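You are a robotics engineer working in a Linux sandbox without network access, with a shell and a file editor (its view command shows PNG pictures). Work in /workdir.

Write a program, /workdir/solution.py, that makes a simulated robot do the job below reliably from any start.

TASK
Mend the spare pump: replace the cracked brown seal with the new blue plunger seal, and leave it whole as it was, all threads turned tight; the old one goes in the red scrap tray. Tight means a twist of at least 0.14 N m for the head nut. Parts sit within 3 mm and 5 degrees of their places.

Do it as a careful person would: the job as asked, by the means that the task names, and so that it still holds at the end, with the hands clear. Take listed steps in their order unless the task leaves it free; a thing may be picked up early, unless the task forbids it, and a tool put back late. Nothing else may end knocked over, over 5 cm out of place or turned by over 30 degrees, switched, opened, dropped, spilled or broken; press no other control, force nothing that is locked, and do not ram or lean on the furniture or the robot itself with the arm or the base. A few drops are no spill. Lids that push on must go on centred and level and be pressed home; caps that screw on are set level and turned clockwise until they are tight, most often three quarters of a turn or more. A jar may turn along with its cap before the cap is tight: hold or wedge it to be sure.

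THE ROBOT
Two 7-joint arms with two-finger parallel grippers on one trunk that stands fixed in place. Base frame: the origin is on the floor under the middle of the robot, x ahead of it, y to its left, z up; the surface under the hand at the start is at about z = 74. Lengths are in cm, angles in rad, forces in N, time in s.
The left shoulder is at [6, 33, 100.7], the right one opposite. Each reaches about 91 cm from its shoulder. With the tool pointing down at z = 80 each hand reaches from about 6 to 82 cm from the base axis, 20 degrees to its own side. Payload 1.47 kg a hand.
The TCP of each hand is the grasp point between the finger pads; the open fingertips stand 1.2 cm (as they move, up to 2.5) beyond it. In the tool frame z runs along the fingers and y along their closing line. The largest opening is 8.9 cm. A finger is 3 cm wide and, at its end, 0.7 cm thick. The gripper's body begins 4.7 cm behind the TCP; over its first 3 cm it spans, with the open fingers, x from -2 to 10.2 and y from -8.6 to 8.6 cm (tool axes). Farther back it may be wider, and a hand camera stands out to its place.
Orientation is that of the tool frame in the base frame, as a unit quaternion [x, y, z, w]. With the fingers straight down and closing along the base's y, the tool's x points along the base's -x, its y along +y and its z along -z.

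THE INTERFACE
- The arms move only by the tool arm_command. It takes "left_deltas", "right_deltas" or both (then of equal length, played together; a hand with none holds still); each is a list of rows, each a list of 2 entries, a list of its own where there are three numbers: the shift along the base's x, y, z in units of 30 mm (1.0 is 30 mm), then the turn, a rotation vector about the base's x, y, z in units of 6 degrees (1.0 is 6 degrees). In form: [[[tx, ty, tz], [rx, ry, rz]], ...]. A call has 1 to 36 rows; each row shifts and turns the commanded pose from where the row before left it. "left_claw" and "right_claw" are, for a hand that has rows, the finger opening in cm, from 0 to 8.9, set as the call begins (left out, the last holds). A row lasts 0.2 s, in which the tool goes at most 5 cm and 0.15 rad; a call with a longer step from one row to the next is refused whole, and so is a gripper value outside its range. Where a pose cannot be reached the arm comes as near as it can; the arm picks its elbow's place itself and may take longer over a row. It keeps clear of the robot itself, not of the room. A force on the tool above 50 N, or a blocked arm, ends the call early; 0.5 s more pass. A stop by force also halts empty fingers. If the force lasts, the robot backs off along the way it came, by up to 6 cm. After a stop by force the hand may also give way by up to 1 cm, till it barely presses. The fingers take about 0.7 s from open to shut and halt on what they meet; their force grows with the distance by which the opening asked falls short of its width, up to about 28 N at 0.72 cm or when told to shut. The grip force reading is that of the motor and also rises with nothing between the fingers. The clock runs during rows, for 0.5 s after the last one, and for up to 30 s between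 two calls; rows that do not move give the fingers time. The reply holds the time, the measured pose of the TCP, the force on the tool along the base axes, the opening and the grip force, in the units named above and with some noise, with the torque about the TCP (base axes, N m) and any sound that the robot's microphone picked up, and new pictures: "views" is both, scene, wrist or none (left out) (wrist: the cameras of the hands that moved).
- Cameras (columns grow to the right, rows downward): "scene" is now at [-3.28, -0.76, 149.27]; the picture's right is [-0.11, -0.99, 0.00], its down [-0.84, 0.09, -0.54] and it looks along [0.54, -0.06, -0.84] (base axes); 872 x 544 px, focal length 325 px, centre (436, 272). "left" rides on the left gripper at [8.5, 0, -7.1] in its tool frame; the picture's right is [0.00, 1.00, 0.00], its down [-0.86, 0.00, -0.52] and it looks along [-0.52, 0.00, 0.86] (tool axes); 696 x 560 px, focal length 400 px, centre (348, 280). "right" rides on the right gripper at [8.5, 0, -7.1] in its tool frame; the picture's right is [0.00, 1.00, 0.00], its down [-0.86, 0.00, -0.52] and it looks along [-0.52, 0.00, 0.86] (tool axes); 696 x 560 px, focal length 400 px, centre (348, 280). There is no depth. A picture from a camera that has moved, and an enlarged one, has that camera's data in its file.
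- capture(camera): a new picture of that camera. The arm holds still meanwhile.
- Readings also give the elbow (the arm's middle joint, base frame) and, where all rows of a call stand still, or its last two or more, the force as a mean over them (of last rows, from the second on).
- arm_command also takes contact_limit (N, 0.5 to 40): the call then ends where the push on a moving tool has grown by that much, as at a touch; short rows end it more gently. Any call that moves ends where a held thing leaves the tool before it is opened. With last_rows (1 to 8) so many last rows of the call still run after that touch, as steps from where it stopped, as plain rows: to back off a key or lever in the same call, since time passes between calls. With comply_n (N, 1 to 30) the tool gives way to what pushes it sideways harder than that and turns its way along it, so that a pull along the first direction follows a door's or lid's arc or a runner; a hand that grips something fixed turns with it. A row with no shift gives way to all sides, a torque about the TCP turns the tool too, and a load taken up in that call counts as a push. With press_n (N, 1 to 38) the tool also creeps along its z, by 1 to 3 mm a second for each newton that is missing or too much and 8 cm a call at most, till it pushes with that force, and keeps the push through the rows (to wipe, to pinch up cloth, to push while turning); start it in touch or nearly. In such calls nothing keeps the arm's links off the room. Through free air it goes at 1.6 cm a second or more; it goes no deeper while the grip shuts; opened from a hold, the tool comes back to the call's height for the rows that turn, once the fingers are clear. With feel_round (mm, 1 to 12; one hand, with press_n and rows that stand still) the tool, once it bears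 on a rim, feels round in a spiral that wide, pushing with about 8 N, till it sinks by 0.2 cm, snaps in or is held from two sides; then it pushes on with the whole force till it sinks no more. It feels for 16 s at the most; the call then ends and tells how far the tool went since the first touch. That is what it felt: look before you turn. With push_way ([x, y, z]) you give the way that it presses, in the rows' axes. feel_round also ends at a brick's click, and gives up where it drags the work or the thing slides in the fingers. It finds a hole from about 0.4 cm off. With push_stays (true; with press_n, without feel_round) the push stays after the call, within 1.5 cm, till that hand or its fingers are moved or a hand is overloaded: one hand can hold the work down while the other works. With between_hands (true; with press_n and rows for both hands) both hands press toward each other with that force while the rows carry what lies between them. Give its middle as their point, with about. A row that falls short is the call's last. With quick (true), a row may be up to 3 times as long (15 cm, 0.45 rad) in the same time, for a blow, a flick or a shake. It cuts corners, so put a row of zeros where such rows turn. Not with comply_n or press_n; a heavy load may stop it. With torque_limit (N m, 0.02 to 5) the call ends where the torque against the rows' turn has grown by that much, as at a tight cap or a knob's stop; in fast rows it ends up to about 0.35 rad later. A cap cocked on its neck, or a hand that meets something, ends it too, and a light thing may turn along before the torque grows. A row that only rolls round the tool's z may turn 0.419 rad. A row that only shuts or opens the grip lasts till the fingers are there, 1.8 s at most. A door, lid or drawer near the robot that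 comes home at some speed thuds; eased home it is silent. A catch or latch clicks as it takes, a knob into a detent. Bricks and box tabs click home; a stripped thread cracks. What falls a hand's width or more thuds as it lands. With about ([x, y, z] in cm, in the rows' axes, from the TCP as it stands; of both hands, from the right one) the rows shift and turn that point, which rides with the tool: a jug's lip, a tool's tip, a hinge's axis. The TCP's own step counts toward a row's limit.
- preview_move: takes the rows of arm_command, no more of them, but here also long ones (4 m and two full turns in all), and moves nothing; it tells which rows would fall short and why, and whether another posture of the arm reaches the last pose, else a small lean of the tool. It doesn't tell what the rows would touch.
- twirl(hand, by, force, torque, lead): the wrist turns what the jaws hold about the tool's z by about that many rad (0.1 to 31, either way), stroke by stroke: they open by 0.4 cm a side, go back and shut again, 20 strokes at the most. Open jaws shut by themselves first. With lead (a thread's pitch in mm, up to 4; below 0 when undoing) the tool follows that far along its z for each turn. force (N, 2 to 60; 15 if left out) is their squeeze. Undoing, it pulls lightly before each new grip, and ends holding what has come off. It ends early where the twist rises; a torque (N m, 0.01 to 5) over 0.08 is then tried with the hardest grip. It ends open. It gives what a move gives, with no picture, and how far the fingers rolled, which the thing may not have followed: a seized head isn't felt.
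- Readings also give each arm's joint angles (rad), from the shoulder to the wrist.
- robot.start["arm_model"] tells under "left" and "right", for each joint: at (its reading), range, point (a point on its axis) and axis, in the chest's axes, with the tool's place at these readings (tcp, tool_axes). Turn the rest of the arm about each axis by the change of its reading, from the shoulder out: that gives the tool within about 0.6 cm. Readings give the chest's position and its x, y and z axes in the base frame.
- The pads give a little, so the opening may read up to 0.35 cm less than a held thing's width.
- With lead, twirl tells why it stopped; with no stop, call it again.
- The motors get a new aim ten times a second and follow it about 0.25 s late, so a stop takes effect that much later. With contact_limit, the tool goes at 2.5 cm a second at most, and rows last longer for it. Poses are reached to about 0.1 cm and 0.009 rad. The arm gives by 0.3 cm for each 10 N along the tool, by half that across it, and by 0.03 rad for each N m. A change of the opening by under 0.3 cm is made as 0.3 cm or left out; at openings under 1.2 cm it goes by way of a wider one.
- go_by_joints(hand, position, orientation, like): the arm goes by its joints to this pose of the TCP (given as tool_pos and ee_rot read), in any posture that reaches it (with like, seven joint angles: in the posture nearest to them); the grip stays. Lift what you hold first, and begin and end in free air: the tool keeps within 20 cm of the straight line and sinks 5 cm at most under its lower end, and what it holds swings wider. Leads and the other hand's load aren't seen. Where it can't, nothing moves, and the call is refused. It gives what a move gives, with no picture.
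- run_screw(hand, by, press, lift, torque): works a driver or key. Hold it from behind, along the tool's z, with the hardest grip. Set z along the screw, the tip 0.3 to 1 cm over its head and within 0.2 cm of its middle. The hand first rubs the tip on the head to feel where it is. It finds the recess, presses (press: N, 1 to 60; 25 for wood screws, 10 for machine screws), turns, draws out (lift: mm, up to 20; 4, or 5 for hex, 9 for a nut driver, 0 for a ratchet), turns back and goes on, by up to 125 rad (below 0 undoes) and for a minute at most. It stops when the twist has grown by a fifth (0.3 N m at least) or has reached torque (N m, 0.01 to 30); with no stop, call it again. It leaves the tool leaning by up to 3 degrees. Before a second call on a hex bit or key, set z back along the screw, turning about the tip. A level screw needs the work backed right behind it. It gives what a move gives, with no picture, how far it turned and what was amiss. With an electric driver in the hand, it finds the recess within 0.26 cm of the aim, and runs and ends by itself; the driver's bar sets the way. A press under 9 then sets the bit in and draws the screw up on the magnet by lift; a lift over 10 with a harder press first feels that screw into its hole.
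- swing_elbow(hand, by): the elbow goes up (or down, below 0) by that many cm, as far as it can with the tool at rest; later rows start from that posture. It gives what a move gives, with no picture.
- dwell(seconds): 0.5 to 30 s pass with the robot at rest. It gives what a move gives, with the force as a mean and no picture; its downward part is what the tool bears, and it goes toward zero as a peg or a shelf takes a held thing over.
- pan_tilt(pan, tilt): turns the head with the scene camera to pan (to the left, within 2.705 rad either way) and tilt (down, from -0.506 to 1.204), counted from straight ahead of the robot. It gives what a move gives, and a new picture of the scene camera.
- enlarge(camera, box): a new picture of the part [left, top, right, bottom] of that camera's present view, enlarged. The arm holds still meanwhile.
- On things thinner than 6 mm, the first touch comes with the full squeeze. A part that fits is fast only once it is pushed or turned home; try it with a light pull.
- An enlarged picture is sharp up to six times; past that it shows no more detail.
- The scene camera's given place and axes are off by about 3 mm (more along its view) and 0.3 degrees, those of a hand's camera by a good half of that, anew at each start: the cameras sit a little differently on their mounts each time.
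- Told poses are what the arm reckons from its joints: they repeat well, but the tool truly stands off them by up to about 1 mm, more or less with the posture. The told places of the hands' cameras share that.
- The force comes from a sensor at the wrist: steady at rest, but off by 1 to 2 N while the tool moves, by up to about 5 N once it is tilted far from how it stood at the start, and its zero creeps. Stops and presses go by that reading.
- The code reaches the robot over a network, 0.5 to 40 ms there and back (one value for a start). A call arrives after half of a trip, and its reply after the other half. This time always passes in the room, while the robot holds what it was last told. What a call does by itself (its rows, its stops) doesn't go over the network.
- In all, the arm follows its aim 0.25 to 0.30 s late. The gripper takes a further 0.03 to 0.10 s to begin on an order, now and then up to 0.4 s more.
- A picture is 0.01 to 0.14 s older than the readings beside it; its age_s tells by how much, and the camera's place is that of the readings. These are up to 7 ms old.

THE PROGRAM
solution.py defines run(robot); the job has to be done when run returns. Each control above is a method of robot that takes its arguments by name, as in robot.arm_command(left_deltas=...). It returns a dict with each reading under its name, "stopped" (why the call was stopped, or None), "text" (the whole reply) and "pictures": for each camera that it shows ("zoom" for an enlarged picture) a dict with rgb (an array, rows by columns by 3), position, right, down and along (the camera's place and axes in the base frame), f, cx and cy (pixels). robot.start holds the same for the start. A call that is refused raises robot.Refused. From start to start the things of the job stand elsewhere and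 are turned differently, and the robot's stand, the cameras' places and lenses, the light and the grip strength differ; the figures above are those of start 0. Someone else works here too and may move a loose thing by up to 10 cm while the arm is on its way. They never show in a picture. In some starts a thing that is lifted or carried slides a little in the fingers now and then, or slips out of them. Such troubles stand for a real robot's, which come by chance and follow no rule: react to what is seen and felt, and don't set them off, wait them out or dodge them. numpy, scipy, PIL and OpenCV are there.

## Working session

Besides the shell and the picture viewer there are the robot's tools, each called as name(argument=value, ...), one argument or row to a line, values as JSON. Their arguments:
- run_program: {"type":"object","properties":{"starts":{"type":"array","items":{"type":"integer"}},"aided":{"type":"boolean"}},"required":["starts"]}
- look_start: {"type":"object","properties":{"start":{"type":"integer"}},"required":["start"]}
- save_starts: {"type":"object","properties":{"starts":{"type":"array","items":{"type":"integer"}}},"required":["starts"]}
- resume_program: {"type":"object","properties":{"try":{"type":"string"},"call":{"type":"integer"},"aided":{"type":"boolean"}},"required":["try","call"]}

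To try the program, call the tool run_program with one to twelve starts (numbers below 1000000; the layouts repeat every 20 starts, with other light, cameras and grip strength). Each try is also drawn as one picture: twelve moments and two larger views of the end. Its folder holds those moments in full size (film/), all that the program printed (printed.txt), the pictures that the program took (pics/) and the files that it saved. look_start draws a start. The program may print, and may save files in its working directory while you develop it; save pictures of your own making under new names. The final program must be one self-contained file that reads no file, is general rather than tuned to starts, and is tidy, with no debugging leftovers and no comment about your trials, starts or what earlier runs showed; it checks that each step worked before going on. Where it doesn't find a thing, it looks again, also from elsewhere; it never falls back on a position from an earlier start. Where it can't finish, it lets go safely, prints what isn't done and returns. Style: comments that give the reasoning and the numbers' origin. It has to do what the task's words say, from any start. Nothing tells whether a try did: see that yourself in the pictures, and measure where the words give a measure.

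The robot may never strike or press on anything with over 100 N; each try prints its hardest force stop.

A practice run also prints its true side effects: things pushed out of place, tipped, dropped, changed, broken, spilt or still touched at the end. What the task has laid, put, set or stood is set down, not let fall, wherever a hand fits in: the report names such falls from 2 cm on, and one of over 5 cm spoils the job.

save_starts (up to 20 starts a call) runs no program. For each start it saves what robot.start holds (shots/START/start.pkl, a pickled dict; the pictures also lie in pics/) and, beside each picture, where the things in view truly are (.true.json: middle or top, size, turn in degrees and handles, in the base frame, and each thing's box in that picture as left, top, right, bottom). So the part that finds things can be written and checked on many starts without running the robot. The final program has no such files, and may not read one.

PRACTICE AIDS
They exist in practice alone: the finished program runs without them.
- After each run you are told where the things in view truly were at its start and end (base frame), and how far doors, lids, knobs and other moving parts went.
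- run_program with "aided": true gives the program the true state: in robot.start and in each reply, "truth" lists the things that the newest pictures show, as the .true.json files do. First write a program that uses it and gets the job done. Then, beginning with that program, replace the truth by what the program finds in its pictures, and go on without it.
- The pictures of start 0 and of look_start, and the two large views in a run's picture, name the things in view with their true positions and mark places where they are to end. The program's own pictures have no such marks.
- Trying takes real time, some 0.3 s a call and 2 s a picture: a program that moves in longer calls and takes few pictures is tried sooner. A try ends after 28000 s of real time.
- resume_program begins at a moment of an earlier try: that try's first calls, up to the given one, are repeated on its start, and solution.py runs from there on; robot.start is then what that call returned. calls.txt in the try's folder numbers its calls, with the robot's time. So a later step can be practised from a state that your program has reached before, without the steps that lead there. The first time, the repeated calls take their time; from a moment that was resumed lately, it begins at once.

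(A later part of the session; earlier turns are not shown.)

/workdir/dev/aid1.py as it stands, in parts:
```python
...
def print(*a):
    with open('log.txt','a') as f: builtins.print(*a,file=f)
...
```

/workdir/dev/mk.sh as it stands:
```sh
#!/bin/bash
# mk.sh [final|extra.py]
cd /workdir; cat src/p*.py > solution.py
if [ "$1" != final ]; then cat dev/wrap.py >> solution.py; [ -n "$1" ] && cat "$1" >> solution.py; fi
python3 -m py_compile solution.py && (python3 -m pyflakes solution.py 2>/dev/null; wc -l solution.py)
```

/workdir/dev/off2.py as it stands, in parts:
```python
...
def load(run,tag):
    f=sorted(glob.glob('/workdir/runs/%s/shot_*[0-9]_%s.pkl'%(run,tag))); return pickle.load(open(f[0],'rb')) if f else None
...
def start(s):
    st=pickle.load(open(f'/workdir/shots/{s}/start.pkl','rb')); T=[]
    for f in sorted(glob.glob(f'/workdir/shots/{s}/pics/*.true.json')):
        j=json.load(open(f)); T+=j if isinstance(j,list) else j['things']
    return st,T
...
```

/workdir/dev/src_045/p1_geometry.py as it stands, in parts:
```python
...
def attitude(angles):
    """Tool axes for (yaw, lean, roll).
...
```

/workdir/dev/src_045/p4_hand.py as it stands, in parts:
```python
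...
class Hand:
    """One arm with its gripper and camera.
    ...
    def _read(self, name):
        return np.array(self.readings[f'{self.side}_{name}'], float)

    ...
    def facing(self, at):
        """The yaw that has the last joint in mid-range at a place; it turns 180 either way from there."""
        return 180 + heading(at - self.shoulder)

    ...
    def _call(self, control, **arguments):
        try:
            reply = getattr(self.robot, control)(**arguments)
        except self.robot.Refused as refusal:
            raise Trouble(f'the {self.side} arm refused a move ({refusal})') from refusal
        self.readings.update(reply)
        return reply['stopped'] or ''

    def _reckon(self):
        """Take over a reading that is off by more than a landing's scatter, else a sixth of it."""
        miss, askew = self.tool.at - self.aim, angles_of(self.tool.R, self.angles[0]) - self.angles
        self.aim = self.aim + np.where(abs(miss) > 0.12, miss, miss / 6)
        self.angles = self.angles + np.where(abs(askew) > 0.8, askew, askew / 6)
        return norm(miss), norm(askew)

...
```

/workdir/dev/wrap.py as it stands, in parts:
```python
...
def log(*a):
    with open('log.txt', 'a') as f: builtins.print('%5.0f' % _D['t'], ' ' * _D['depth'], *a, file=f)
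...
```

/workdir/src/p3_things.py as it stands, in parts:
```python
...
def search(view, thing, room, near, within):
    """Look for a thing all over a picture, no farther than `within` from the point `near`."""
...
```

run_program(
  starts=[305,316,317,318,319,400,401,402,403,404,405,406],
)

```text
start 305: the program ran to its end; ended at 1031 s after 339 calls; force stops 0; side effects: none; picture: runs/046_start305/film.png
truly, at the start (base frame, cm): blue plunger seal middle [28.8, -17.5, 74.5], turned 115.0 degrees; seal case middle [46.5, 5.0, 83.4], turned -90.0 degrees; brass pump head middle [46.5, 5.0, 86.2], turned -90.0 degrees; head nut middle [46.5, 10.6, 87.8], turned -90.0 degrees; head nut middle [46.5, -0.6, 87.8], turned -90.0 degrees; red scrap tray top [31.0, -31.0, 74.4], turned -90.0 degrees; tee socket wrench middle [47.0, -28.0, 79.5], turned -90.0 degrees; red scrap tray middle [31.0, -31.0, 75.3], turned -90.0 degrees
truly, at the end (base frame, cm): seal case middle [46.5, 5.0, 83.4], turned -90.0 degrees; brass pump head middle [46.5, 5.0, 86.2], turned -90.0 degrees; head nut middle [46.5, 10.6, 87.8], turned -112.0 degrees; head nut middle [46.5, -0.6, 87.8], turned -168.0 degrees; cracked brown seal middle [31.0, -30.9, 74.9], turned -87.0 degrees; red scrap tray top [31.0, -31.0, 74.4], turned -90.0 degrees; red scrap tray middle [31.0, -31.0, 75.3], turned -90.0 degrees; tee socket wrench middle [47.0, -28.1, 79.5], turned -90.0 degrees
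The pump is mended.

start 316: the program ran to its end; ended at 1056 s after 352 calls; force stops 0; side effects: none; picture: runs/046_start316/film.png
truly, at the start (base frame, cm): blue plunger seal middle [33.3, -14.2, 74.5], turned -14.0 degrees; seal case middle [46.5, 10.0, 83.4], turned -90.0 degrees; brass pump head middle [46.5, 10.0, 86.2], turned -90.0 degrees; head nut middle [46.5, 15.6, 87.8], turned -90.0 degrees; head nut middle [46.5, 4.4, 87.8], turned -90.0 degrees; red scrap tray top [31.0, -26.0, 74.4], turned -90.0 degrees; tee socket wrench middle [47.0, -23.0, 79.5], turned -90.0 degrees; red scrap tray middle [31.0, -26.0, 75.3], turned -90.0 degrees; pump leaflet middle [70.1, 12.6, 87.3], turned -92.0 degrees
truly, at the end (base frame, cm): seal case middle [46.5, 10.0, 83.4], turned -90.0 degrees; brass pump head middle [46.5, 10.0, 86.2], turned -90.0 degrees; head nut middle [46.5, 15.6, 87.8], turned -110.0 degrees; head nut middle [46.5, 4.4, 87.8], turned -168.0 degrees; cracked brown seal middle [31.1, -25.9, 74.9], turned -89.0 degrees; red scrap tray top [31.0, -26.0, 74.4], turned -90.0 degrees; red scrap tray middle [31.0, -26.0, 75.3], turned -90.0 degrees; tee socket wrench middle [47.0, -23.1, 79.5], turned -90.0 degrees
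The pump is mended.

start 317: the program ran to its end; ended at 1058 s after 346 calls; force stops 0; side effects: none; picture: runs/046_start317/film.png
truly, at the start (base frame, cm): blue plunger seal middle [37.0, -8.4, 74.5], turned 68.0 degrees; seal case middle [46.5, 0.0, 83.4], turned -90.0 degrees; brass pump head middle [46.5, 0.0, 86.2], turned -90.0 degrees; head nut middle [46.5, 5.6, 87.8], turned -90.0 degrees; head nut middle [46.5, -5.6, 87.8], turned -90.0 degrees; red scrap tray top [27.4, -23.5, 74.4], turned 170.0 degrees; tee socket wrench middle [47.0, -33.0, 79.5], turned -90.0 degrees; red scrap tray middle [27.4, -23.5, 75.3], turned 170.0 degrees
truly, at the end (base frame, cm): seal case middle [46.5, -0.1, 83.4], turned -90.0 degrees; brass pump head middle [46.5, -0.1, 86.2], turned -90.0 degrees; head nut middle [46.5, 5.6, 87.8], turned -114.0 degrees; head nut middle [46.5, -5.6, 87.8], turned -175.0 degrees; cracked brown seal middle [27.5, -23.4, 74.9], turned -80.0 degrees; red scrap tray top [27.4, -23.5, 74.4], turned 170.0 degrees; tee socket wrench middle [47.0, -33.0, 79.5], turned -90.0 degrees; red scrap tray middle [27.4, -23.5, 75.3], turned 170.0 degrees
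The pump is mended.

start 318: the program ran to its end; ended at 1075 s after 366 calls; force stops 0; side effects: none; picture: runs/046_start318/film.png
truly, at the start (base frame, cm): blue plunger seal middle [42.4, -21.0, 74.5], turned -146.0 degrees; seal case middle [56.5, 10.0, 83.4], turned -90.0 degrees; brass pump head middle [56.5, 10.0, 86.2], turned -90.0 degrees; head nut middle [56.5, 15.6, 87.8], turned -90.0 degrees; head nut middle [56.5, 4.4, 87.8], turned -90.0 degrees; red scrap tray top [34.7, -2.9, 74.4], turned -83.0 degrees; red scrap tray middle [34.7, -2.9, 75.3], turned -83.0 degrees; tee socket wrench middle [57.0, -23.0, 79.5], turned -90.0 degrees
truly, at the end (base frame, cm): seal case middle [56.5, 10.0, 83.4], turned -90.0 degrees; brass pump head middle [56.5, 10.0, 86.2], turned -90.0 degrees; head nut middle [56.5, 15.6, 87.8], turned -116.0 degrees; head nut middle [56.5, 4.4, 87.8], turned -175.0 degrees; cracked brown seal middle [34.8, -2.9, 74.9], turned -89.0 degrees; red scrap tray top [34.7, -2.9, 74.4], turned -83.0 degrees
The pump is mended.

start 319: the program ran to its end; ended at 1050 s after 349 calls; force stops 0; side effects: none; picture: runs/046_start319/film.png
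truly, at the start (base frame, cm): blue plunger seal middle [35.6, -4.0, 74.5], turned -109.0 degrees; seal case middle [46.5, 15.0, 83.4], turned -90.0 degrees; brass pump head middle [46.5, 15.0, 86.2], turned -90.0 degrees; head nut middle [46.5, 20.6, 87.8], turned -90.0 degrees; head nut middle [46.5, 9.4, 87.8], turned -90.0 degrees; red scrap tray top [31.2, -16.6, 74.4], turned 12.0 degrees; tee socket wrench middle [47.0, -18.0, 79.5], turned -90.0 degrees; red scrap tray middle [31.2, -16.6, 75.3], turned 12.0 degrees
truly, at the end (base frame, cm): seal case middle [46.5, 15.0, 83.4], turned -90.0 degrees; brass pump head middle [46.5, 15.0, 86.2], turned -90.0 degrees; head nut middle [46.5, 20.6, 87.8], turned -113.0 degrees; head nut middle [46.5, 9.4, 87.8], turned -170.0 degrees; cracked brown seal middle [31.2, -16.6, 74.9], turned -89.0 degrees; red scrap tray top [31.2, -16.6, 74.4], turned 12.0 degrees; tee socket wrench middle [47.0, -18.1, 79.5], turned -90.0 degrees
The pump is mended.

start 400: the program ran to its end; ended at 1044 s after 347 calls; force stops 0; side effects: none; picture: runs/046_start400/film.png
truly, at the start (base frame, cm): blue plunger seal middle [39.6, 17.8, 74.5], turned -154.0 degrees; seal case middle [56.5, 15.0, 83.4], turned -90.0 degrees; brass pump head middle [56.5, 15.0, 86.2], turned -90.0 degrees; head nut middle [56.5, 20.6, 87.8], turned -90.0 degrees; head nut middle [56.5, 9.4, 87.8], turned -90.0 degrees; red scrap tray top [39.8, -14.2, 74.4], turned -171.0 degrees; tee socket wrench middle [57.0, -18.0, 79.5], turned -90.0 degrees; red scrap tray middle [39.8, -14.2, 75.3], turned -171.0 degrees
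truly, at the end (base frame, cm): seal case middle [56.5, 15.1, 83.4], turned -90.0 degrees; brass pump head middle [56.5, 15.1, 86.2], turned -90.0 degrees; head nut middle [56.5, 20.6, 87.8], turned -112.0 degrees; head nut middle [56.5, 9.4, 87.8], turned -168.0 degrees; cracked brown seal middle [39.8, -14.2, 74.9], turned -89.0 degrees; red scrap tray top [39.8, -14.2, 74.4], turned -171.0 degrees
The pump is mended.

start 401: the program ran to its end; ended at 1058 s after 353 calls; force stops 0; side effects: none; picture: runs/046_start401/film.png
truly, at the start (base frame, cm): blue plunger seal middle [50.5, -11.0, 74.5], turned 66.0 degrees; seal case middle [61.5, 0.0, 83.4], turned -90.0 degrees; brass pump head middle [61.5, 0.0, 86.2], turned -90.0 degrees; head nut middle [61.5, 5.6, 87.8], turned -90.0 degrees; head nut middle [61.5, -5.6, 87.8], turned -90.0 degrees; red scrap tray top [46.0, -36.0, 74.4], turned -90.0 degrees; tee socket wrench middle [62.0, -33.0, 79.5], turned -90.0 degrees; red scrap tray middle [46.0, -36.0, 75.3], turned -90.0 degrees
truly, at the end (base frame, cm): seal case middle [61.5, -0.1, 83.4], turned -90.0 degrees; brass pump head middle [61.5, -0.1, 86.2], turned -90.0 degrees; head nut middle [61.5, 5.6, 87.8], turned -115.0 degrees; head nut middle [61.5, -5.6, 87.8], turned -174.0 degrees; cracked brown seal middle [46.0, -36.1, 74.9], turned -126.0 degrees; red scrap tray top [46.0, -36.0, 74.4], turned -90.0 degrees; red scrap tray middle [46.0, -36.0, 75.3], turned -90.0 degrees
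The pump is mended.

start 402: the program ran to its end; ended at 1448 s after 655 calls; force stops 0; side effects: none; picture: runs/046_start402/film.png
truly, at the start (base frame, cm): blue plunger seal middle [42.0, -14.3, 74.5], turned -37.0 degrees; seal case middle [56.5, 10.0, 83.4], turned -90.0 degrees; brass pump head middle [56.5, 10.0, 86.2], turned -90.0 degrees; head nut middle [56.5, 15.6, 87.8], turned -90.0 degrees; head nut middle [56.5, 4.4, 87.8], turned -90.0 degrees; red scrap tray top [41.8, 7.3, 74.4], turned 47.0 degrees; tee socket wrench middle [57.0, -23.0, 79.5], turned -90.0 degrees; red scrap tray middle [41.8, 7.3, 75.3], turned 47.0 degrees
truly, at the end (base frame, cm): seal case middle [56.5, 10.1, 83.4], turned -91.0 degrees; brass pump head middle [56.5, 10.1, 86.2], turned -91.0 degrees; head nut middle [56.5, 15.6, 87.8], turned -106.0 degrees; head nut middle [56.5, 4.4, 87.8], turned 42.0 degrees; cracked brown seal middle [42.0, 7.5, 74.9], turned -90.0 degrees; red scrap tray top [41.8, 7.3, 74.4], turned 47.0 degrees
Stopped, as the right arm refused a move (it found no way there; nothing moved). Not done: tightening the first nut, tightening the second nut, putting the wrench back.

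start 403: the program ran to its end; ended at 1088 s after 381 calls; force stops 0; side effects: none; picture: runs/046_start403/film.png
truly, at the start (base frame, cm): blue plunger seal middle [50.8, 8.1, 74.5], turned 165.0 degrees; seal case middle [61.5, 15.0, 83.4], turned -90.0 degrees; brass pump head middle [61.5, 15.0, 86.2], turned -90.0 degrees; head nut middle [61.5, 20.6, 87.8], turned -90.0 degrees; head nut middle [61.5, 9.4, 87.8], turned -90.0 degrees; red scrap tray top [46.0, -21.0, 74.4], turned -90.0 degrees; red scrap tray middle [46.0, -21.0, 75.3], turned -90.0 degrees; tee socket wrench middle [62.0, -18.0, 79.5], turned -90.0 degrees
truly, at the end (base frame, cm): seal case middle [61.5, 15.0, 83.4], turned -90.0 degrees; brass pump head middle [61.5, 15.0, 86.2], turned -90.0 degrees; head nut middle [61.5, 20.6, 87.8], turned -54.0 degrees; head nut middle [61.5, 9.4, 87.8], turned -48.0 degrees; cracked brown seal middle [46.0, -21.0, 74.9], turned -89.0 degrees; red scrap tray top [46.0, -21.0, 74.4], turned -90.0 degrees
The pump is mended.

start 404: the program ran to its end; ended at 1032 s after 328 calls; force stops 0; side effects: none; picture: runs/046_start404/film.png
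truly, at the start (base frame, cm): blue plunger seal middle [22.3, -8.7, 74.5], turned -116.0 degrees; seal case middle [46.5, 5.0, 83.4], turned -90.0 degrees; brass pump head middle [46.5, 5.0, 86.2], turned -90.0 degrees; head nut middle [46.5, 10.6, 87.8], turned -90.0 degrees; head nut middle [46.5, -0.6, 87.8], turned -90.0 degrees; red scrap tray top [34.2, -26.2, 74.4], turned 150.0 degrees; tee socket wrench middle [47.0, -28.0, 79.5], turned -90.0 degrees; red scrap tray middle [34.2, -26.2, 75.3], turned 150.0 degrees; pump leaflet middle [73.8, 7.8, 87.3], turned -85.0 degrees
truly, at the end (base frame, cm): seal case middle [46.5, 5.0, 83.4], turned -90.0 degrees; brass pump head middle [46.5, 5.0, 86.2], turned -90.0 degrees; head nut middle [46.5, 10.6, 87.8], turned -111.0 degrees; head nut middle [46.5, -0.6, 87.8], turned -175.0 degrees; cracked brown seal middle [34.3, -26.2, 74.9], turned -89.0 degrees; red scrap tray top [34.2, -26.2, 74.4], turned 150.0 degrees; tee socket wrench middle [47.0, -28.1, 79.5], turned -90.0 degrees; red scrap tray middle [34.2, -26.2, 75.3], turned 150.0 degrees
The pump is mended.

start 405: the program ran to its end; ended at 1078 s after 382 calls; force stops 0; side effects: none; picture: runs/046_start405/film.png
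truly, at the start (base frame, cm): blue plunger seal middle [28.8, -17.5, 74.5], turned 115.0 degrees; seal case middle [46.5, 5.0, 83.4], turned -90.0 degrees; brass pump head middle [46.5, 5.0, 86.2], turned -90.0 degrees; head nut middle [46.5, 10.6, 87.8], turned -90.0 degrees; head nut middle [46.5, -0.6, 87.8], turned -90.0 degrees; red scrap tray top [31.0, -31.0, 74.4], turned -90.0 degrees; tee socket wrench middle [47.0, -28.0, 79.5], turned -90.0 degrees; red scrap tray middle [31.0, -31.0, 75.3], turned -90.0 degrees
truly, at the end (base frame, cm): seal case middle [46.5, 5.0, 83.4], turned -90.0 degrees; brass pump head middle [46.5, 5.0, 86.2], turned -90.0 degrees; head nut middle [46.5, 10.6, 87.8], turned -113.0 degrees; head nut middle [46.5, -0.6, 87.8], turned -172.0 degrees; cracked brown seal middle [31.0, -31.0, 74.9], turned -89.0 degrees; red scrap tray top [31.0, -31.1, 74.4], turned -90.0 degrees; red scrap tray middle [31.0, -31.1, 75.3], turned -90.0 degrees; tee socket wrench middle [47.0, -28.0, 79.5], turned -89.0 degrees
The pump is mended.

start 406: the program ran to its end; ended at 1066 s after 357 calls; force stops 0; side effects: none; picture: runs/046_start406/film.png
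truly, at the start (base frame, cm): blue plunger seal middle [40.1, -15.2, 74.5], turned 161.0 degrees; seal case middle [51.5, 5.0, 83.4], turned -90.0 degrees; brass pump head middle [51.5, 5.0, 86.2], turned -90.0 degrees; head nut middle [51.5, 10.6, 87.8], turned -90.0 degrees; head nut middle [51.5, -0.6, 87.8], turned -90.0 degrees; red scrap tray top [36.0, -31.0, 74.4], turned -90.0 degrees; tee socket wrench middle [52.0, -28.0, 79.5], turned -90.0 degrees; red scrap tray middle [36.0, -31.0, 75.3], turned -90.0 degrees
truly, at the end (base frame, cm): seal case middle [51.5, 4.9, 83.4], turned -90.0 degrees; brass pump head middle [51.5, 4.9, 86.2], turned -90.0 degrees; head nut middle [51.5, 10.6, 87.8], turned -111.0 degrees; head nut middle [51.5, -0.6, 87.8], turned -171.0 degrees; cracked brown seal middle [36.0, -31.0, 74.9], turned -89.0 degrees; red scrap tray top [36.0, -31.0, 74.4], turned -90.0 degrees; red scrap tray middle [36.0, -31.0, 75.3], turned -90.0 degrees; tee socket wrench middle [52.0, -28.1, 79.5], turned -90.0 degrees
The pump is mended.
```

```bash
cd /workdir && cat dev/sum.sh dev/sh.sh; dev/sum.sh 046 | cut -c1-170 | head -70; grep -n "== step" runs/046_start402/log.txt | tail -4
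```

```text
#!/bin/bash
# sum.sh 039: troubles, pecks and final twists of each try
for d in /workdir/runs/$1_start*; do
  echo "$(basename $d): touches $(grep -c TOUCH $d/log.txt) twists $(grep -B2 -E 'tw .*' $d/log.txt | awk '/ tw /{for(i=1;i<=NF;i++) if($i=="tw") t=$(i+1); if(p>0.2&&t<0.1) printf "%s ",p; p=t}') cpu $(grep END $d/log.txt | awk '{print $NF}')"
  grep -E '!!|SOUND|Error|PREVIEW' $d/log.txt | awk '$1>5' | sed 's/  */ /g' | cut -c1-130 | head -${2:-6}
done
#!/bin/bash
# sh.sh run from to [width] [drop pattern]
awk -v a=$2 -v b=$3 '$1>=a && $1<=b || /Error|File/' /workdir/runs/$1/log.txt | grep -vE "raise_elbow|twirl|> park|> take |> pick|${5:-XXX}" | sed 's/  */ /g; s/-> None//' | cut -c1-${4:-170}
046_start305: touches 14 twists 0.25  cpu 27
046_start316: touches 12 twists 0.41 0.45  cpu 29
 487 !! pick Dropped('the blue seal is not in the fingers')
046_start317: touches 14 twists 0.43 0.35  cpu 31
046_start318: touches 19 twists 0.33 0.36  cpu 29
046_start319: touches 15 twists 0.33 0.34  cpu 30
046_start400: touches 8 twists 0.38 0.37  cpu 28
 483 !! pick Dropped('the blue seal is not in the fingers')
046_start401: touches 14 twists 0.44 0.44  cpu 28
046_start402: touches 21 twists  cpu 58
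 487 !! pick Dropped('the blue seal is not in the fingers')
 1099 !! tighten Trouble('the nut does not get tight')
 1173 !! tighten Stuck('the right hand fell short')
 1175 !! unwind Trouble('the right arm refused a move (it found no way there; nothing moved)')
 1223 PREVIEW right hand would fall short: row 1, 17 (row 1: joint 1, 7 at its end (1 is at the shoulder); short by 0.3 cm and 0.0
 1224 PREVIEW right hand would fall short: row 1, 17 (row 1: joint 1, 7 at its end (1 is at the shoulder); short by 0.3 cm and 0.0
046_start403: touches 8 twists 0.38 0.42  cpu 41
 578 !! replace_nut Dropped('a head nut slipped out of the fingers')
 790 !! shut_on Trouble('the fingers did not shut on a head nut')
046_start404: touches 10 twists  cpu 28
046_start405: touches 24 twists  cpu 29
046_start406: touches 16 twists 0.40 0.40  cpu 28
86:  544  == step 8 call 187
101:  589  == step 9 call 218
120:  752  == step 10 call 249
140:  966  == step 11 call 280
```

View /workdir/runs/046_start402/film.png

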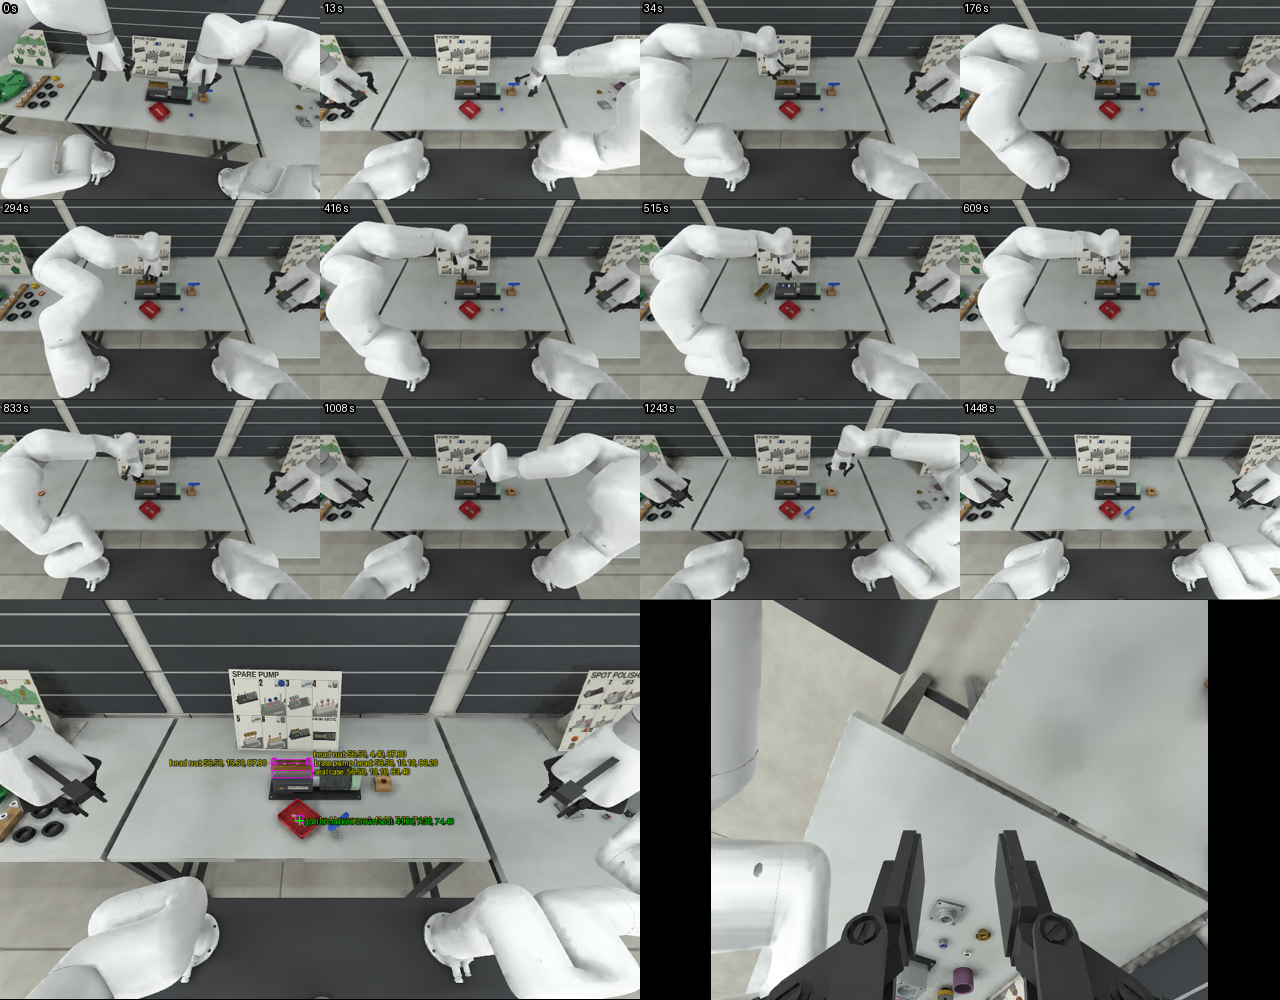

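```bash
cd /workdir && dev/sh.sh 046_start402 589 1045 150 | head -75
```

```text
 589 stack_on_pump -> P[56.56 9.95 81.83] y-90.1 t0.5 m0.92 
 589 == step 9 call 218
 589 > replace_nut 1
 589 best_grip nut (L R) -> (L ([41.6 -8.09 74.97] 1.31 81.08 0 0 1.80 0.00) [41.6 -8.09 76.91] [81.08 0. 0. ]) 
 595 see v27 nut -> True P[41.61 -8.06 74. ] y50.1 t0.0 m0.88
 595 best_grip nut (L R) -> (L ([41.61 -8.06 74.8 ] 1.31 80.15 0 0 1.80 0.00) [41.61 -8.06 76.75] [80.15 0. 0. ]) 
 600 . L to [41.61 -8.06 76.75] is [41.67 -8.04 76.6 ] [80.2 0. 0. ] F [-0.3 1.1 0.5] tw -0.01 
 601 shut_on L nut [41.61 -8.06 74.8 ] 1.31  hold P[ 0.02 -0. 2.62] y-149.8 t0.0 m0.88 open 1.32
 602 . L to [41.62 -8.05 78.1 ] is [41.64 -8.04 78.18] [80.2 0. 0. ] F [-0.2 1. 0.3] tw -0.02 
 607 check_hold L  hold P[ 0.02 -0. 2.62] y-149.8 t0.0 m0.88 open 1.32
 607 > ease_down L P[56.53 4.46 87.75] y29.9 t0.0 m0.00 0.55 0.07
 609 . L to [56.54 4.48 91.72] is [56.53 4.5 91.76] [60.1 0. -0. ] F [-0.1 1. 0.3] tw -0.01 
 612 . L to [56.54 4.48 90.07] is [56.54 4.45 90.38] [60.1 0. -0. ] F [-0.3 1. 0.4] tw -0.01 TOUCH
 752 nut_on 1 -> P[56.51 4.4 87.15] y50.2 t0.0 m0.96 
 752 == step 10 call 249
 752 > replace_nut 0
 752 best_grip nut (L R) -> (L ([47.54 24.99 74.86] 1.31 78.97 0 0 1.80 0.00) [47.54 24.99 76.8 ] [78.97 0. 0. ]) 
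 756 see v30 nut -> True P[47.52 24.94 74. ] y49.0 t0.0 m0.91
 756 best_grip nut (L R) -> (L ([47.52 24.94 74.8 ] 1.31 79.05 0 0 1.80 0.00) [47.52 24.94 76.75] [79.05 0. 0. ]) 
 761 . L to [47.52 24.94 76.75] is [47.48 24.91 76.7 ] [79. 0. -0.1] F [0.1 1. 0.6] tw -0.02 
 762 shut_on L nut [47.52 24.94 74.8 ] 1.31  hold P[-0.04 0. 2.69] y-150.1 t0.1 m0.91 open 1.28
 763 . L to [47.51 24.94 78.24] is [47.48 24.93 78.25] [79. 0. -0.1] F [0.1 1.3 0.1] tw -0.03 
 768 check_hold L  hold P[-0.04 0. 2.69] y-150.1 t0.1 m0.91 open 1.28
 768 > ease_down L P[56.51 15.65 87.75] y30.1 t0.1 m0.00 0.55 0.07
 769 . L to [56.49 15.62 91.79] is [56.45 15.64 91.78] [60.1 0. -0. ] F [-0.2 0.9 0.7] tw -0.03 
 773 . L to [56.49 15.62 90.17] is [56.47 15.61 90.44] [60.1 0.1 -0.1] F [0.4 0.7 0.8] tw -0.02 TOUCH
 966 nut_on 0 -> P[56.52 15.66 87.01] y14.6 t0.0 m0.92 
 966 == step 11 call 280
 966 > tighten 1
 966 > take_wrench R
 976 find_wrench R -> True P[ 56.86 -22.98 74. ] y89.9 t0.0 m0.94 P[ 56.86 -22.98 74.35] y90.1 t0.1 m0.00
 986 . R to [ 56.86 -23.61 84.55] is [ 56.82 -23.66 84.54] [90.3 40. -0.1] F [ 1.2 0.2 -0.1] tw 0.12 
 987 shut_on R wrench [ 56.84 -22.97 83.78] 1.60  hold P[6.01 0. 8.3 ] y-180.0 t40.0 m0.00 open 1.59
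 990 . R to [ 56.85 -23.62 88.29] is [ 56.84 -23.64 88.31] [90.3 40. -0.1] F [ 1.1 0.4 -0.9] tw 0.11 
 990 > dock R nut 50.16 60 0 1.60
 996 measure_wrench R v34  hold P[ 5.92 -0.05 8.36] y-179.8 t39.6 m0.84 open 1.59
 998 > ease_down R P[56.49 4.51 87. ] y49.5 t0.0 m0.00 1.60 0.05
 999 . R to [55.98 3.92 99.61] is [55.98 3.87 99.59] [49.4 39.6 0.3] F [ 0. 0.8 -1.2] tw -0.05 
 1004 . R to [55.98 3.91 96.94] is [55.97 3.94 97.26] [49.4 39.6 0.3] F [0.4 0.5 0.3] tw 0.00 TOUCH
 1007 . R to [56.49 4.5 87.19] is [56.48 4.51 87.18] [45.5 39.6 0.2] F [-1.3 0.7 0.1] tw -0.05 
 1008 . R to [56.49 4.5 87.19] is [56.46 4.49 87.16] [41.5 39.6 0.2] F [-0.3 0.7 -0.3] tw -0.05 
 1009 . R to [56.48 4.5 87.18] is [56.49 4.49 87.16] [37.5 39.6 0.3] F [-0.1 -0.1 -2.1] tw -0.06 
 1010 . R to [56.48 4.5 87.18] is [56.49 4.49 87.17] [33.5 39.6 0.3] F [ 0.2 0.2 -0.4] tw -0.01 
 1012 . R to [56.49 4.5 87.18] is [56.46 4.46 87.22] [29.5 39.6 0.3] F [-0.1 0.5 -0.5] tw -0.05 
 1013 . R to [56.48 4.49 87.18] is [56.46 4.44 87.13] [25.5 39.6 0.3] F [-0.5 -0.9 -1.8] tw -0.05 
 1014 . R to [56.48 4.48 87.18] is [56.44 4.43 87.23] [21.6 39.5 0.2] F [-0.9 -0.3 -1.1] tw -0.09 
 1015 . R to [56.47 4.47 87.18] is [56.41 4.48 87.22] [25.6 39.5 0.2] F [-0.2 0.7 -0.5] tw -0.09 
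 1017 . R to [ 55.78 4.17 100.7 ] is [ 55.82 4.16 100.69] [25.6 39.5 0.2] F [ 0.1 0.4 -0.3] tw -0.03 
 1017 > dock R nut 25.87 60 0 1.60
 1021 measure_wrench R v35  hold P[ 5.93 -0.01 8.35] y-179.7 t39.8 m0.82 open 1.59
 1023 > ease_down R P[56.41 4.55 87. ] y86.1 t0.0 m0.00 1.60 0.05
 1024 . R to [56.35 3.76 99.61] is [56.43 3.78 99.61] [86.3 39.8 -0. ] F [ 0.8 0.5 -0.9] tw 0.07 
 1028 . R to [56.37 3.76 96.92] is [56.46 3.79 98.85] [86.3 39.8 -0. ] F [1.2 0.1 0.3] tw 0.12 TOUCH
 1032 . R to [56.34 3.78 96.97] is [56.32 3.78 98.7 ] [86.3 39.8 -0. ] F [ 0.6 -0.3 -1.1] tw 0.10 TOUCH
 1039 . R to [56.35 3.72 96.97] is [56.33 3.76 97.27] [86.3 39.8 -0. ] F [1.1 0.6 0.4] tw 0.10 TOUCH
 1041 . R to [56.41 4.53 87.2 ] is [56.39 4.52 87.21] [82.4 39.8 0. ] F [ 1.3 0.2 -0.9] tw 0.12 
 1042 . R to [56.41 4.53 87.2 ] is [56.4 4.52 87.16] [78.3 39.9 0. ] F [ 1. 0.5 -0.8] tw 0.08 
 1043 . R to [56.41 4.53 87.2 ] is [56.42 4.52 87.18] [74.3 39.9 0. ] F [ 1.1 0.5 -2.4] tw 0.10 
 1045 . R to [56.41 4.53 87.19] is [56.39 4.51 87.22] [70.4 39.9 0.1] F [ 0.7 0.1 -0.9] tw 0.09 
```

```bash
cd /workdir && dev/sh.sh 046_start402 1045 1260 190 "^ *[0-9]* *\. R" | head -50; grep twirl runs/046_start402/log.txt | sed 's/  */ /g' | cut -c1-120; grep -E " tw " runs/046_start402/log.txt | awk '$1>1045 && $1<1180' | sed 's/  */ /g' | awk '{for(i=1;i<=NF;i++) if($i=="tw") printf "%s:%s ", $1, $(i+1)}'
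```

```text
 1063 > dock R nut 22.25 60 0 1.60
 1067 measure_wrench R v36  hold P[ 5.92 -0.03 8.37] y-179.7 t39.7 m0.79 open 1.59
 1069 > ease_down R P[56.38 4.48 87. ] y83.5 t0.0 m0.00 1.60 0.05
 1099 !! tighten Trouble('the nut does not get tight')
 1099 > regroup the nut does not get tight
 1099 > set_down R [35.56 -5.04 74. ] [133.41 39.75 0. ]
 1111 > tighten 1
 1111 > take_wrench R
 1116 find_wrench R -> False P[ 56.85 -22.96 74. ] y90.1 t0.0 m0.90 P[35.51 -5.12 73.91] y133.1 t0.3 m0.79
 1116 > recover_wrench R
 1116 > hunt wrench
 1122 see v38 wrench 60 -> True P[35.66 -5.12 74. ] y134.4 t0.0 m0.61
 1135 shut_on R wrench [35.66 -5.12 83.43] 1.60  hold P[6.05 0. 8.26] y-180.0 t40.1 m0.61 open 1.59
 1137 > dock R nut 23.40 60 0 1.60
 1141 measure_wrench R v39  hold P[6.01 0.03 8.42] y-180.0 t39.5 m0.81 open 1.59
 1144 > ease_down R P[56.32 4.35 87. ] y83.7 t0.0 m0.00 1.60 0.05
 1173 !! tighten Stuck('the right hand fell short')
 1173 > regroup the right hand fell short
 1174 unwind  
 1175 !! unwind Trouble('the right arm refused a move (it found no way there; nothing moved)')
 1175 > regroup the right arm refused a move (it found no way there; nothing moved)
 1175 > set_down R [35.56 -5.04 74. ] [133.41 39.54 0. ]
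 1187 > tighten 1
 1187 > take_wrench R
 1193 find_wrench R -> False P[ 56.86 -22.91 74. ] y90.3 t0.0 m0.95 P[35.57 -5.02 73.99] y132.7 t0.2 m0.81
 1193 > recover_wrench R
 1193 > hunt wrench
 1198 see v41 wrench 60 -> True P[35.32 -4.77 74. ] y132.6 t0.0 m0.70
 1211 shut_on R wrench [35.32 -4.77 83.43] 1.60  hold P[6.14 0. 8.15] y180.0 t40.2 m0.70 open 1.59
 1213 > dock R nut 23.40 60 0 1.60
 1217 measure_wrench R v42  hold P[6.12 0.06 8.3 ] y179.9 t39.7 m0.81 open 1.59
 1221 > ease_down R P[56.34 4.38 87. ] y42.1 t0.0 m0.00 1.60 0.05
 1223 PREVIEW right hand would fall short: row 1, 17 (row 1: joint 1, 7 at its end (1 is at the shoulder); short by 0.3 cm and 0.017 rad; another posture of the arm reaches the last pose)
 1224 PREVIEW right hand would fall short: row 1, 17 (row 1: joint 1, 7 at its end (1 is at the shoulder); short by 0.3 cm and 0.017 rad; another posture of the arm reaches the last pose)
 1224 !! ease_down Stuck('the right hand cannot get there')
 1224 > regroup the right hand cannot get there
 1225 unwind  
 1227 !! unwind Trouble('the right arm refused a move (it found no way there; nothing moved)')
 1227 > regroup the right arm refused a move (it found no way there; nothing moved)
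 1227 > set_down R [35.56 -5.04 74. ] [133.41 39.68 0. ]
 1239 > tighten 1
 1239 > take_wrench R
 1244 find_wrench R -> False P[ 56.86 -22.92 73.99] y90.1 t0.0 m0.96 P[35.47 -4.96 73.93] y133.3 t0.4 m0.81
 1244 > recover_wrench R
 1244 > hunt wrench
 1250 see v44 wrench 60 -> True P[35.64 -5.06 74. ] y132.9 t0.0 m0.57
 105 twirl -> 
 176 twirl -> 
 206 twirl -> it has come off its thread and is still held 
 294 twirl -> 
 365 twirl -> 
 394 twirl -> it has come off its thread and is still held 
 673 twirl -> 
 716 twirl -> the twist at the wrist rose to the torque asked for 
 745 twirl -> 
 833 twirl -> 
 898 twirl -> 
 935 twirl -> the twist at the wrist rose to the torque asked for 
 957 twirl -> the twist at the wrist rose to the torque asked for 
1046:0.11 1047:0.05 1048:0.02 1049:0.02 1050:-0.00 1052:-0.04 1053:-0.05 1054:-0.04 1055:-0.07 1056:-0.02 1058:-0.05 1059:-0.10 1060:-0.07 1061:-0.06 1063:-0.07 1070:0.09 1076:0.13 1078:0.09 1079:0.05 1081:0.09 1082:0.04 1083:0.02 1084:0.03 1085:0.04 1086:-0.01 1088:-0.01 1089:-0.00 1090:-0.03 1091:-0.05 1092:-0.02 1094:-0.06 1095:-0.04 1096:-0.04 1097:-0.07 1099:-0.11 1109:0.06 1134:0.11 1137:0.10 1144:0.10 1148:0.10 1155:0.09 1157:0.09 1158:0.09 1160:0.09 1161:0.10 1162:0.05 1163:0.05 1164:0.05 1165:0.03 1167:0.00 1168:0.02 1169:0.01 1170:0.04 1170:0.01 1171:-0.01 1172:-0.05 1173:-0.01 
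```

```bash
cd /workdir && python3 - <<'EOF'
import glob,re,collections
rows=[]
for d in sorted(glob.glob('runs/04[0-6]_start*')+glob.glob('runs/039_start*')):
    try: L=open(d+'/log.txt').read().split('\n')
    except: continue
    cur=None
    for l in L:
        if '> replace_nut' in l: cur=dict(d=d,tw=[],t=[],z=None); rows.append(cur)
        if '== step 11' in l: cur=None
        if cur is None: continue
        if 'twirl' in l: cur['tw'].append('S' if 'rose' in l else '-' if l.strip().endswith('->') else '?'+l.split('->')[1][:30]); cur['t'].append(int(l.split()[0]))
        m=re.search(r'nut_on \d -> P\[\s*(\S+)\s+(\S+)\s+([\d.]+)',l)
        if m and cur['tw']: cur['z']=float(m.group(3))
g=collections.defaultdict(list)
for r in rows:
    if r['tw']: g[''.join(r['tw'])].append((r['z'],r['t'][-1]-r['t'][-2] if len(r['t'])>1 else 0,r['d'][5:]))
for k,v in g.items():
    z=[x[0] for x in v if x[0]]; print(k,len(v),'z',min(z,default=0),max(z,default=0),'last dt',sorted(x[1] for x in v)[::max(1,len(v)//8)], [x for x in v] if len(v)<8 else '')
import numpy as np
print(np.histogram([r['z'] for r in rows if r['z']],bins=np.arange(86.8,87.31,0.03)))
EOF
dev/sh.sh 046_start402 1260 1460 150 "^ *[0-9]* *\. R|see |hunt|shut_on|measure|find_w|take_w|recover" | head -30; grep -n "twirl" runs/046_start402/calls.txt
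```

```text
-SS 79 z 86.87 87.13 last dt [10, 10, 11, 11, 11, 11, 11, 11, 11] 
--SS 32 z 86.88 87.04 last dt [10, 11, 11, 11, 11, 11, 11, 12] 
-S- 1 z 87.15 87.15 last dt [29] [(87.15, 29, '046_start402')]
(array([ 0,  0,  3, 11, 19, 28, 25, 17,  4,  2,  2,  1,  0,  0,  0,  0,  0]), array([86.8 , 86.83, 86.86, 86.89, 86.92, 86.95, 86.98, 87.01, 87.04,
       87.07, 87.1 , 87.13, 87.16, 87.19, 87.22, 87.25, 87.28, 87.31]))
 1264 > dock R nut 23.40 60 0 1.60
 1272 > ease_down R P[56.32 4.37 87. ] y42.2 t0.0 m0.00 1.60 0.05
 1275 PREVIEW right hand would fall short: row 4 (row 4: joint 1, 7 at its end (1 is at the shoulder); short by 0.3 cm and 0.017 rad; another posture 
 1276 PREVIEW right hand would fall short: row 4 (row 4: joint 1, 7 at its end (1 is at the shoulder); short by 0.3 cm and 0.017 rad; another posture 
 1276 !! ease_down Stuck('the right hand cannot get there')
 1276 > regroup the right hand cannot get there
 1276 unwind  
 1278 !! unwind Trouble('the right arm refused a move (it found no way there; nothing moved)')
 1278 > regroup the right arm refused a move (it found no way there; nothing moved)
 1278 > set_down R [35.56 -5.04 74. ] [133.41 39.32 0. ]
 1290 > tighten 1
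 1316 > dock R nut 23.40 60 0 1.60
 1323 > ease_down R P[56.32 4.37 87. ] y42.2 t0.0 m0.00 1.60 0.05
 1326 PREVIEW right hand would fall short: row 9 (row 9: joint 1, 7 at its end (1 is at the shoulder); short by 0.3 cm and 0.017 rad; another posture 
 1326 PREVIEW right hand would fall short: row 9 (row 9: joint 1, 7 at its end (1 is at the shoulder); short by 0.3 cm and 0.017 rad; another posture 
 1326 !! ease_down Stuck('the right hand cannot get there')
 1326 > regroup the right hand cannot get there
 1327 unwind  
 1328 !! unwind Trouble('the right arm refused a move (it found no way there; nothing moved)')
 1328 > regroup the right arm refused a move (it found no way there; nothing moved)
 1328 > set_down R [35.56 -5.04 74. ] [133.41 39.42 0. ]
 1341 > tighten 1
 1366 > dock R nut 23.40 60 0 1.60
 1375 > ease_down R P[56.34 4.34 87. ] y42.0 t0.0 m0.00 1.60 0.05
 1377 PREVIEW right hand would fall short: row 2, 17 (row 2: joint 1, 7 at its end (1 is at the shoulder); short by 0.3 cm and 0.017 rad; another post
 1378 PREVIEW right hand would fall short: row 2, 17 (row 2: joint 1, 7 at its end (1 is at the shoulder); short by 0.3 cm and 0.017 rad; another post
 1378 !! ease_down Stuck('the right hand cannot get there')
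 1378 > regroup the right hand cannot get there
 1378 unwind  
 1380 !! unwind Trouble('the right arm refused a move (it found no way there; nothing moved)')
34:34 105.0 s twirl
35:35 176.4 s twirl
36:36 205.7 s twirl
55:55 293.9 s twirl
56:56 364.8 s twirl
57:57 394.2 s twirl
239:239 672.6 s twirl
240:240 716.4 s twirl
241:241 745.1 s twirl
269:269 832.6 s twirl
270:270 898.2 s twirl
271:271 935.0 s twirl
272:272 956.8 s twirl
```

```bash
cd /workdir && awk '$2>1169 && $2<1178' runs/046_start402/calls.txt; awk '$2>1222 && $2<1229' runs/046_start402/calls.txt
cat > /tmp/x3.py <<'EOF'

def run(robot):
    def J(r): return np.round(r['right_joint angles'], 2).tolist(), np.round(r['right_elbow']).tolist(), np.round(r['right_tool_pos']).tolist()
    h = Hand(robot, 'right'); print('now', *J(h.readings), h.angles.round())
    print([np.round(j['range'], 2).tolist() for j in (robot.start.get('arm_model') or {'right': {'joints': []}})['right']['joints']])
    at, angles = h.home
    h._call('arm_command', right_deltas=[[[0, 0, 1], [0, 0, 0]]] * 4); h._reckon(); print('up', *J(h.readings))
    inward = (180 - h.facing(at)) * h.sign
    like = np.radians([inward, 0, 0, 115, 0, 75, h.sign * (angles[0] - h.facing(at))]); print('like', like.round(2))
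    def go(tag, at, angles, like):
        try:
            h._call('go_by_joints', hand='right', position=list(map(float, at)), orientation=Rotation.from_matrix(attitude(angles)).as_quat().tolist(), **({} if like is None else {'like': list(map(float, like))}))
            h.aim, h.angles = np.array(at), np.array(angles); print(tag, 'ok', *J(h.readings)); return True
        except Trouble as t: print(tag, t)
    if go('direct', at, angles, like): return
    mid = np.array([45., -15, 112]); a = np.array([h.facing(mid), 0, 0])
    if go('mid', mid, a, np.radians([(180 - h.facing(mid)) * h.sign, 0, 0, 100, 0, 75, 0])): go('then', at, angles, like); return
    try: h.go(at, angles); print('glided', *J(h.readings))
    except Trouble as t: print('glide', t, *J(h.readings))
    go('after glide', at, angles, like)
EOF
dev/mk.sh /tmp/x3.py
```

```text
438 1169.5 s arm_command
439 1170.3 s arm_command
440 1171.1 s arm_command
441 1171.9 s arm_command
442 1172.7 s arm_command
443 1173.7 s go_by_joints
444 1175.0 s arm_command
445 1175.2 s preview_move
477 1222.3 s arm_command
478 1223.4 s dwell
479 1223.4 s preview_move
480 1224.3 s swing_elbow
481 1224.3 s preview_move
482 1225.2 s go_by_joints
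483 1227.2 s arm_command
484 1227.3 s preview_move
1878 solution.py
```

resume_program(
  try="046_start402",
  call=442,
)

```text
start 402: the program crashed; ended at 1173 s after 0 calls; force stops 0; side effects: pump wrench is still touched; picture: runs/047_start402/film.png
truly, at the start (base frame, cm): blue plunger seal middle [42.0, -14.3, 74.5], turned -37.0 degrees; seal case middle [56.5, 10.0, 83.4], turned -90.0 degrees; brass pump head middle [56.5, 10.0, 86.2], turned -90.0 degrees; head nut middle [56.5, 15.6, 87.8], turned -90.0 degrees; head nut middle [56.5, 4.4, 87.8], turned -90.0 degrees; red scrap tray top [41.8, 7.3, 74.4], turned 47.0 degrees; tee socket wrench middle [57.0, -23.0, 79.5], turned -90.0 degrees; red scrap tray middle [41.8, 7.3, 75.3], turned 47.0 degrees
truly, at the end (base frame, cm): blue plunger seal middle [56.5, 7.9, 82.3], turned -70.0 degrees; seal case middle [56.5, 10.1, 83.4], turned -91.0 degrees; brass pump head middle [56.5, 10.1, 86.2], turned -91.0 degrees; head nut middle [56.5, 15.6, 87.8], turned -106.0 degrees; cracked brown seal middle [42.0, 7.5, 74.9], turned -90.0 degrees; red scrap tray top [41.8, 7.3, 74.4], turned 47.0 degrees; tee socket wrench middle [56.4, 4.2, 92.4], turned -138.0 degrees; red scrap tray middle [41.8, 7.3, 75.3], turned 47.0 degrees; pump leaflet middle [84.9, 13.6, 87.3], turned -92.0 degrees
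now [3.06, -0.2, -2.43, 2.16, -0.06, 0.14, 3.04] [16.0, -30.0, 129.0] [56.0, 4.0, 97.0] [42. 40.  1.]
Traceback (most recent call last):
  File "solution.py", line 1863, in run
    print([np.round(j['range'], 2).tolist() for j in (robot.start.get('arm_model') or {'right': {'joints': []}})['right']['joints']])
                                                     ~~~~~~~~~~~~~~~~~~~~~~~~~~~~~~~~~~~~~~~~~~~~~~~~~~~~~~~~~~~~~~~~~~~~^^^^^^^^^^
KeyError: 'joints'
```

```bash
cd /workdir && sed -i '/arm_model/d' /tmp/x3.py && dev/mk.sh /tmp/x3.py && python3 -c "
import pickle; s=pickle.load(open('shots/5/start.pkl','rb')); m=s['arm_model']['right']; print(type(m), m.keys() if isinstance(m,dict) else ''); print(m.get('range') if isinstance(m,dict) else [j.get('range') for j in m])"
```

```text
1877 solution.py
<class 'dict'> dict_keys(['at', 'range', 'point', 'axis', 'slides', 'tcp', 'tool_axes'])
[[-3.05433, 3.05433], [-2.02458, 2.05949], [-3.05433, 3.05433], [-0.05236, 3.15905], [-3.05433, 3.05433], [-1.65806, 3.10669], [-3.05433, 3.05433]]
```

resume_program(
  try="046_start402",
  call=442,
)

```text
start 402: the program ran to its end; ended at 1183 s after 8 calls; force stops 0; side effects: pump wrench is still touched; picture: runs/048_start402/film.png
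truly, at the start (base frame, cm): blue plunger seal middle [42.0, -14.3, 74.5], turned -37.0 degrees; seal case middle [56.5, 10.0, 83.4], turned -90.0 degrees; brass pump head middle [56.5, 10.0, 86.2], turned -90.0 degrees; head nut middle [56.5, 15.6, 87.8], turned -90.0 degrees; head nut middle [56.5, 4.4, 87.8], turned -90.0 degrees; red scrap tray top [41.8, 7.3, 74.4], turned 47.0 degrees; tee socket wrench middle [57.0, -23.0, 79.5], turned -90.0 degrees; red scrap tray middle [41.8, 7.3, 75.3], turned 47.0 degrees
truly, at the end (base frame, cm): seal case middle [56.5, 10.1, 83.4], turned -91.0 degrees; brass pump head middle [56.5, 10.1, 86.2], turned -91.0 degrees; head nut middle [56.5, 15.6, 87.8], turned -106.0 degrees; head nut middle [56.5, 4.4, 87.8], turned 42.0 degrees; cracked brown seal middle [42.0, 7.5, 74.9], turned -90.0 degrees; red scrap tray top [41.8, 7.3, 74.4], turned 47.0 degrees; tee socket wrench middle [23.6, -42.7, 105.4], turned 119.0 degrees
now [3.06, -0.2, -2.43, 2.16, -0.06, 0.14, 3.04] [16.0, -30.0, 129.0] [56.0, 4.0, 97.0] [42. 40.  1.]
up [2.66, -0.02, -2.04, 1.96, 0.16, 0.49, 2.91] [11.0, -30.0, 130.0] [56.0, 3.0, 110.0]
like [-0.56  0.    0.    2.01  0.    1.31 -2.66]
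direct the right arm refused a move (it found no way there; nothing moved)
mid the right arm refused a move (it found no way there; nothing moved)
glided [2.4, 0.86, -3.04, 2.34, 0.07, 1.67, -2.76] [-8.0, -20.0, 124.0] [25.0, -45.0, 110.0]
after glide the right arm refused a move (it found no way there; nothing moved)
```

```bash
cd /workdir && cat > /tmp/x3.py <<'EOF'

def run(robot):
    def J(r): return np.round(r['right_joint angles'], 2).tolist(), np.round(r['right_elbow']).tolist(), np.round(r['right_tool_pos']).tolist()
    h = Hand(robot, 'right')
    at, angles = h.home
    h._call('arm_command', right_deltas=[[[0, 0, 1], [0, 0, 0]]] * 4); h._reckon(); print('up', *J(h.readings))
    def go(tag, at, angles, like):
        try:
            h._call('go_by_joints', hand='right', position=list(map(float, at)), orientation=Rotation.from_matrix(attitude(angles)).as_quat().tolist(), **({} if like is None else {'like': list(map(float, like))}))
            h.aim, h.angles = np.array(at), np.array(angles); print(tag, 'ok', *J(h.readings)); return True
        except Trouble as t: print(tag, t)
    for k in range(3):
        q = h._read('joint angles'); like = q + [-0.8, -q[1], 0.8, 0, 0, 0, 0]
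        go('self', h.aim, h.angles, like)
    inward = (180 - h.facing(at)) * h.sign
    like = np.radians([inward, 0, 0, 115, 0, 75, h.sign * (angles[0] - h.facing(at))])
    if go('direct', at, angles, like): return
    try: h.go(at, angles); print('glided', *J(h.readings))
    except Trouble as t: print('glide', t, *J(h.readings))
    go('after glide', at, angles, like)
EOF
dev/mk.sh /tmp/x3.py
cat > dev/fk.py <<'EOF'
import pickle,numpy as np
from scipy.spatial.transform import Rotation as Ro
np.set_printoptions(precision=2,suppress=True,linewidth=170)
S=pickle.load(open('/workdir/shots/5/start.pkl','rb'))
def fk(q,side='right'):
    m=S['arm_model'][side]; p=np.array(m['tcp'],float); R=np.array(m['tool_axes'],float).T
    for k in range(6,-1,-1):
        r=Ro.from_rotvec(np.array(m['axis'][k])*(q[k]-m['at'][k])).as_matrix(); c=np.array(m['point'][k]); p=c+r@(p-c); R=r@R
    return p+[0,0,100.7],R
if __name__=='__main__':
    for a,b in (([2.66,-0.02,-2.04,1.96,0.16,0.49,2.91],[-.56,0,0,2.01,0,1.31,-2.66]),([2.4,0.86,-3.04,2.34,0.07,1.67,-2.76],[-.56,0,0,2.01,0,1.31,-2.66])):
        for t in np.linspace(0,1,7): print(fk(np.array(a)*(1-t)+t*np.array(b))[0],end=' ')
        print()
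EOF
python3 dev/fk.py
```

```text
1878 solution.py
[ 55.77   3.28 109.53] [ 59.56  -7.77 106.71] [ 60.73 -19.17 104.09] [ 59.29 -30.25 101.7 ] [ 55.45 -40.39  99.63] [ 49.56 -49.    97.97] [ 42.14 -55.65  96.81] 
[ 24.75 -44.85 109.73] [ 27.69 -48.35 105.71] [ 29.4  -51.94  98.65] [ 30.57 -53.58  91.55] [ 33.34 -53.53  87.91] [ 37.89 -53.97  89.9 ] [ 42.14 -55.65  96.81] 
```

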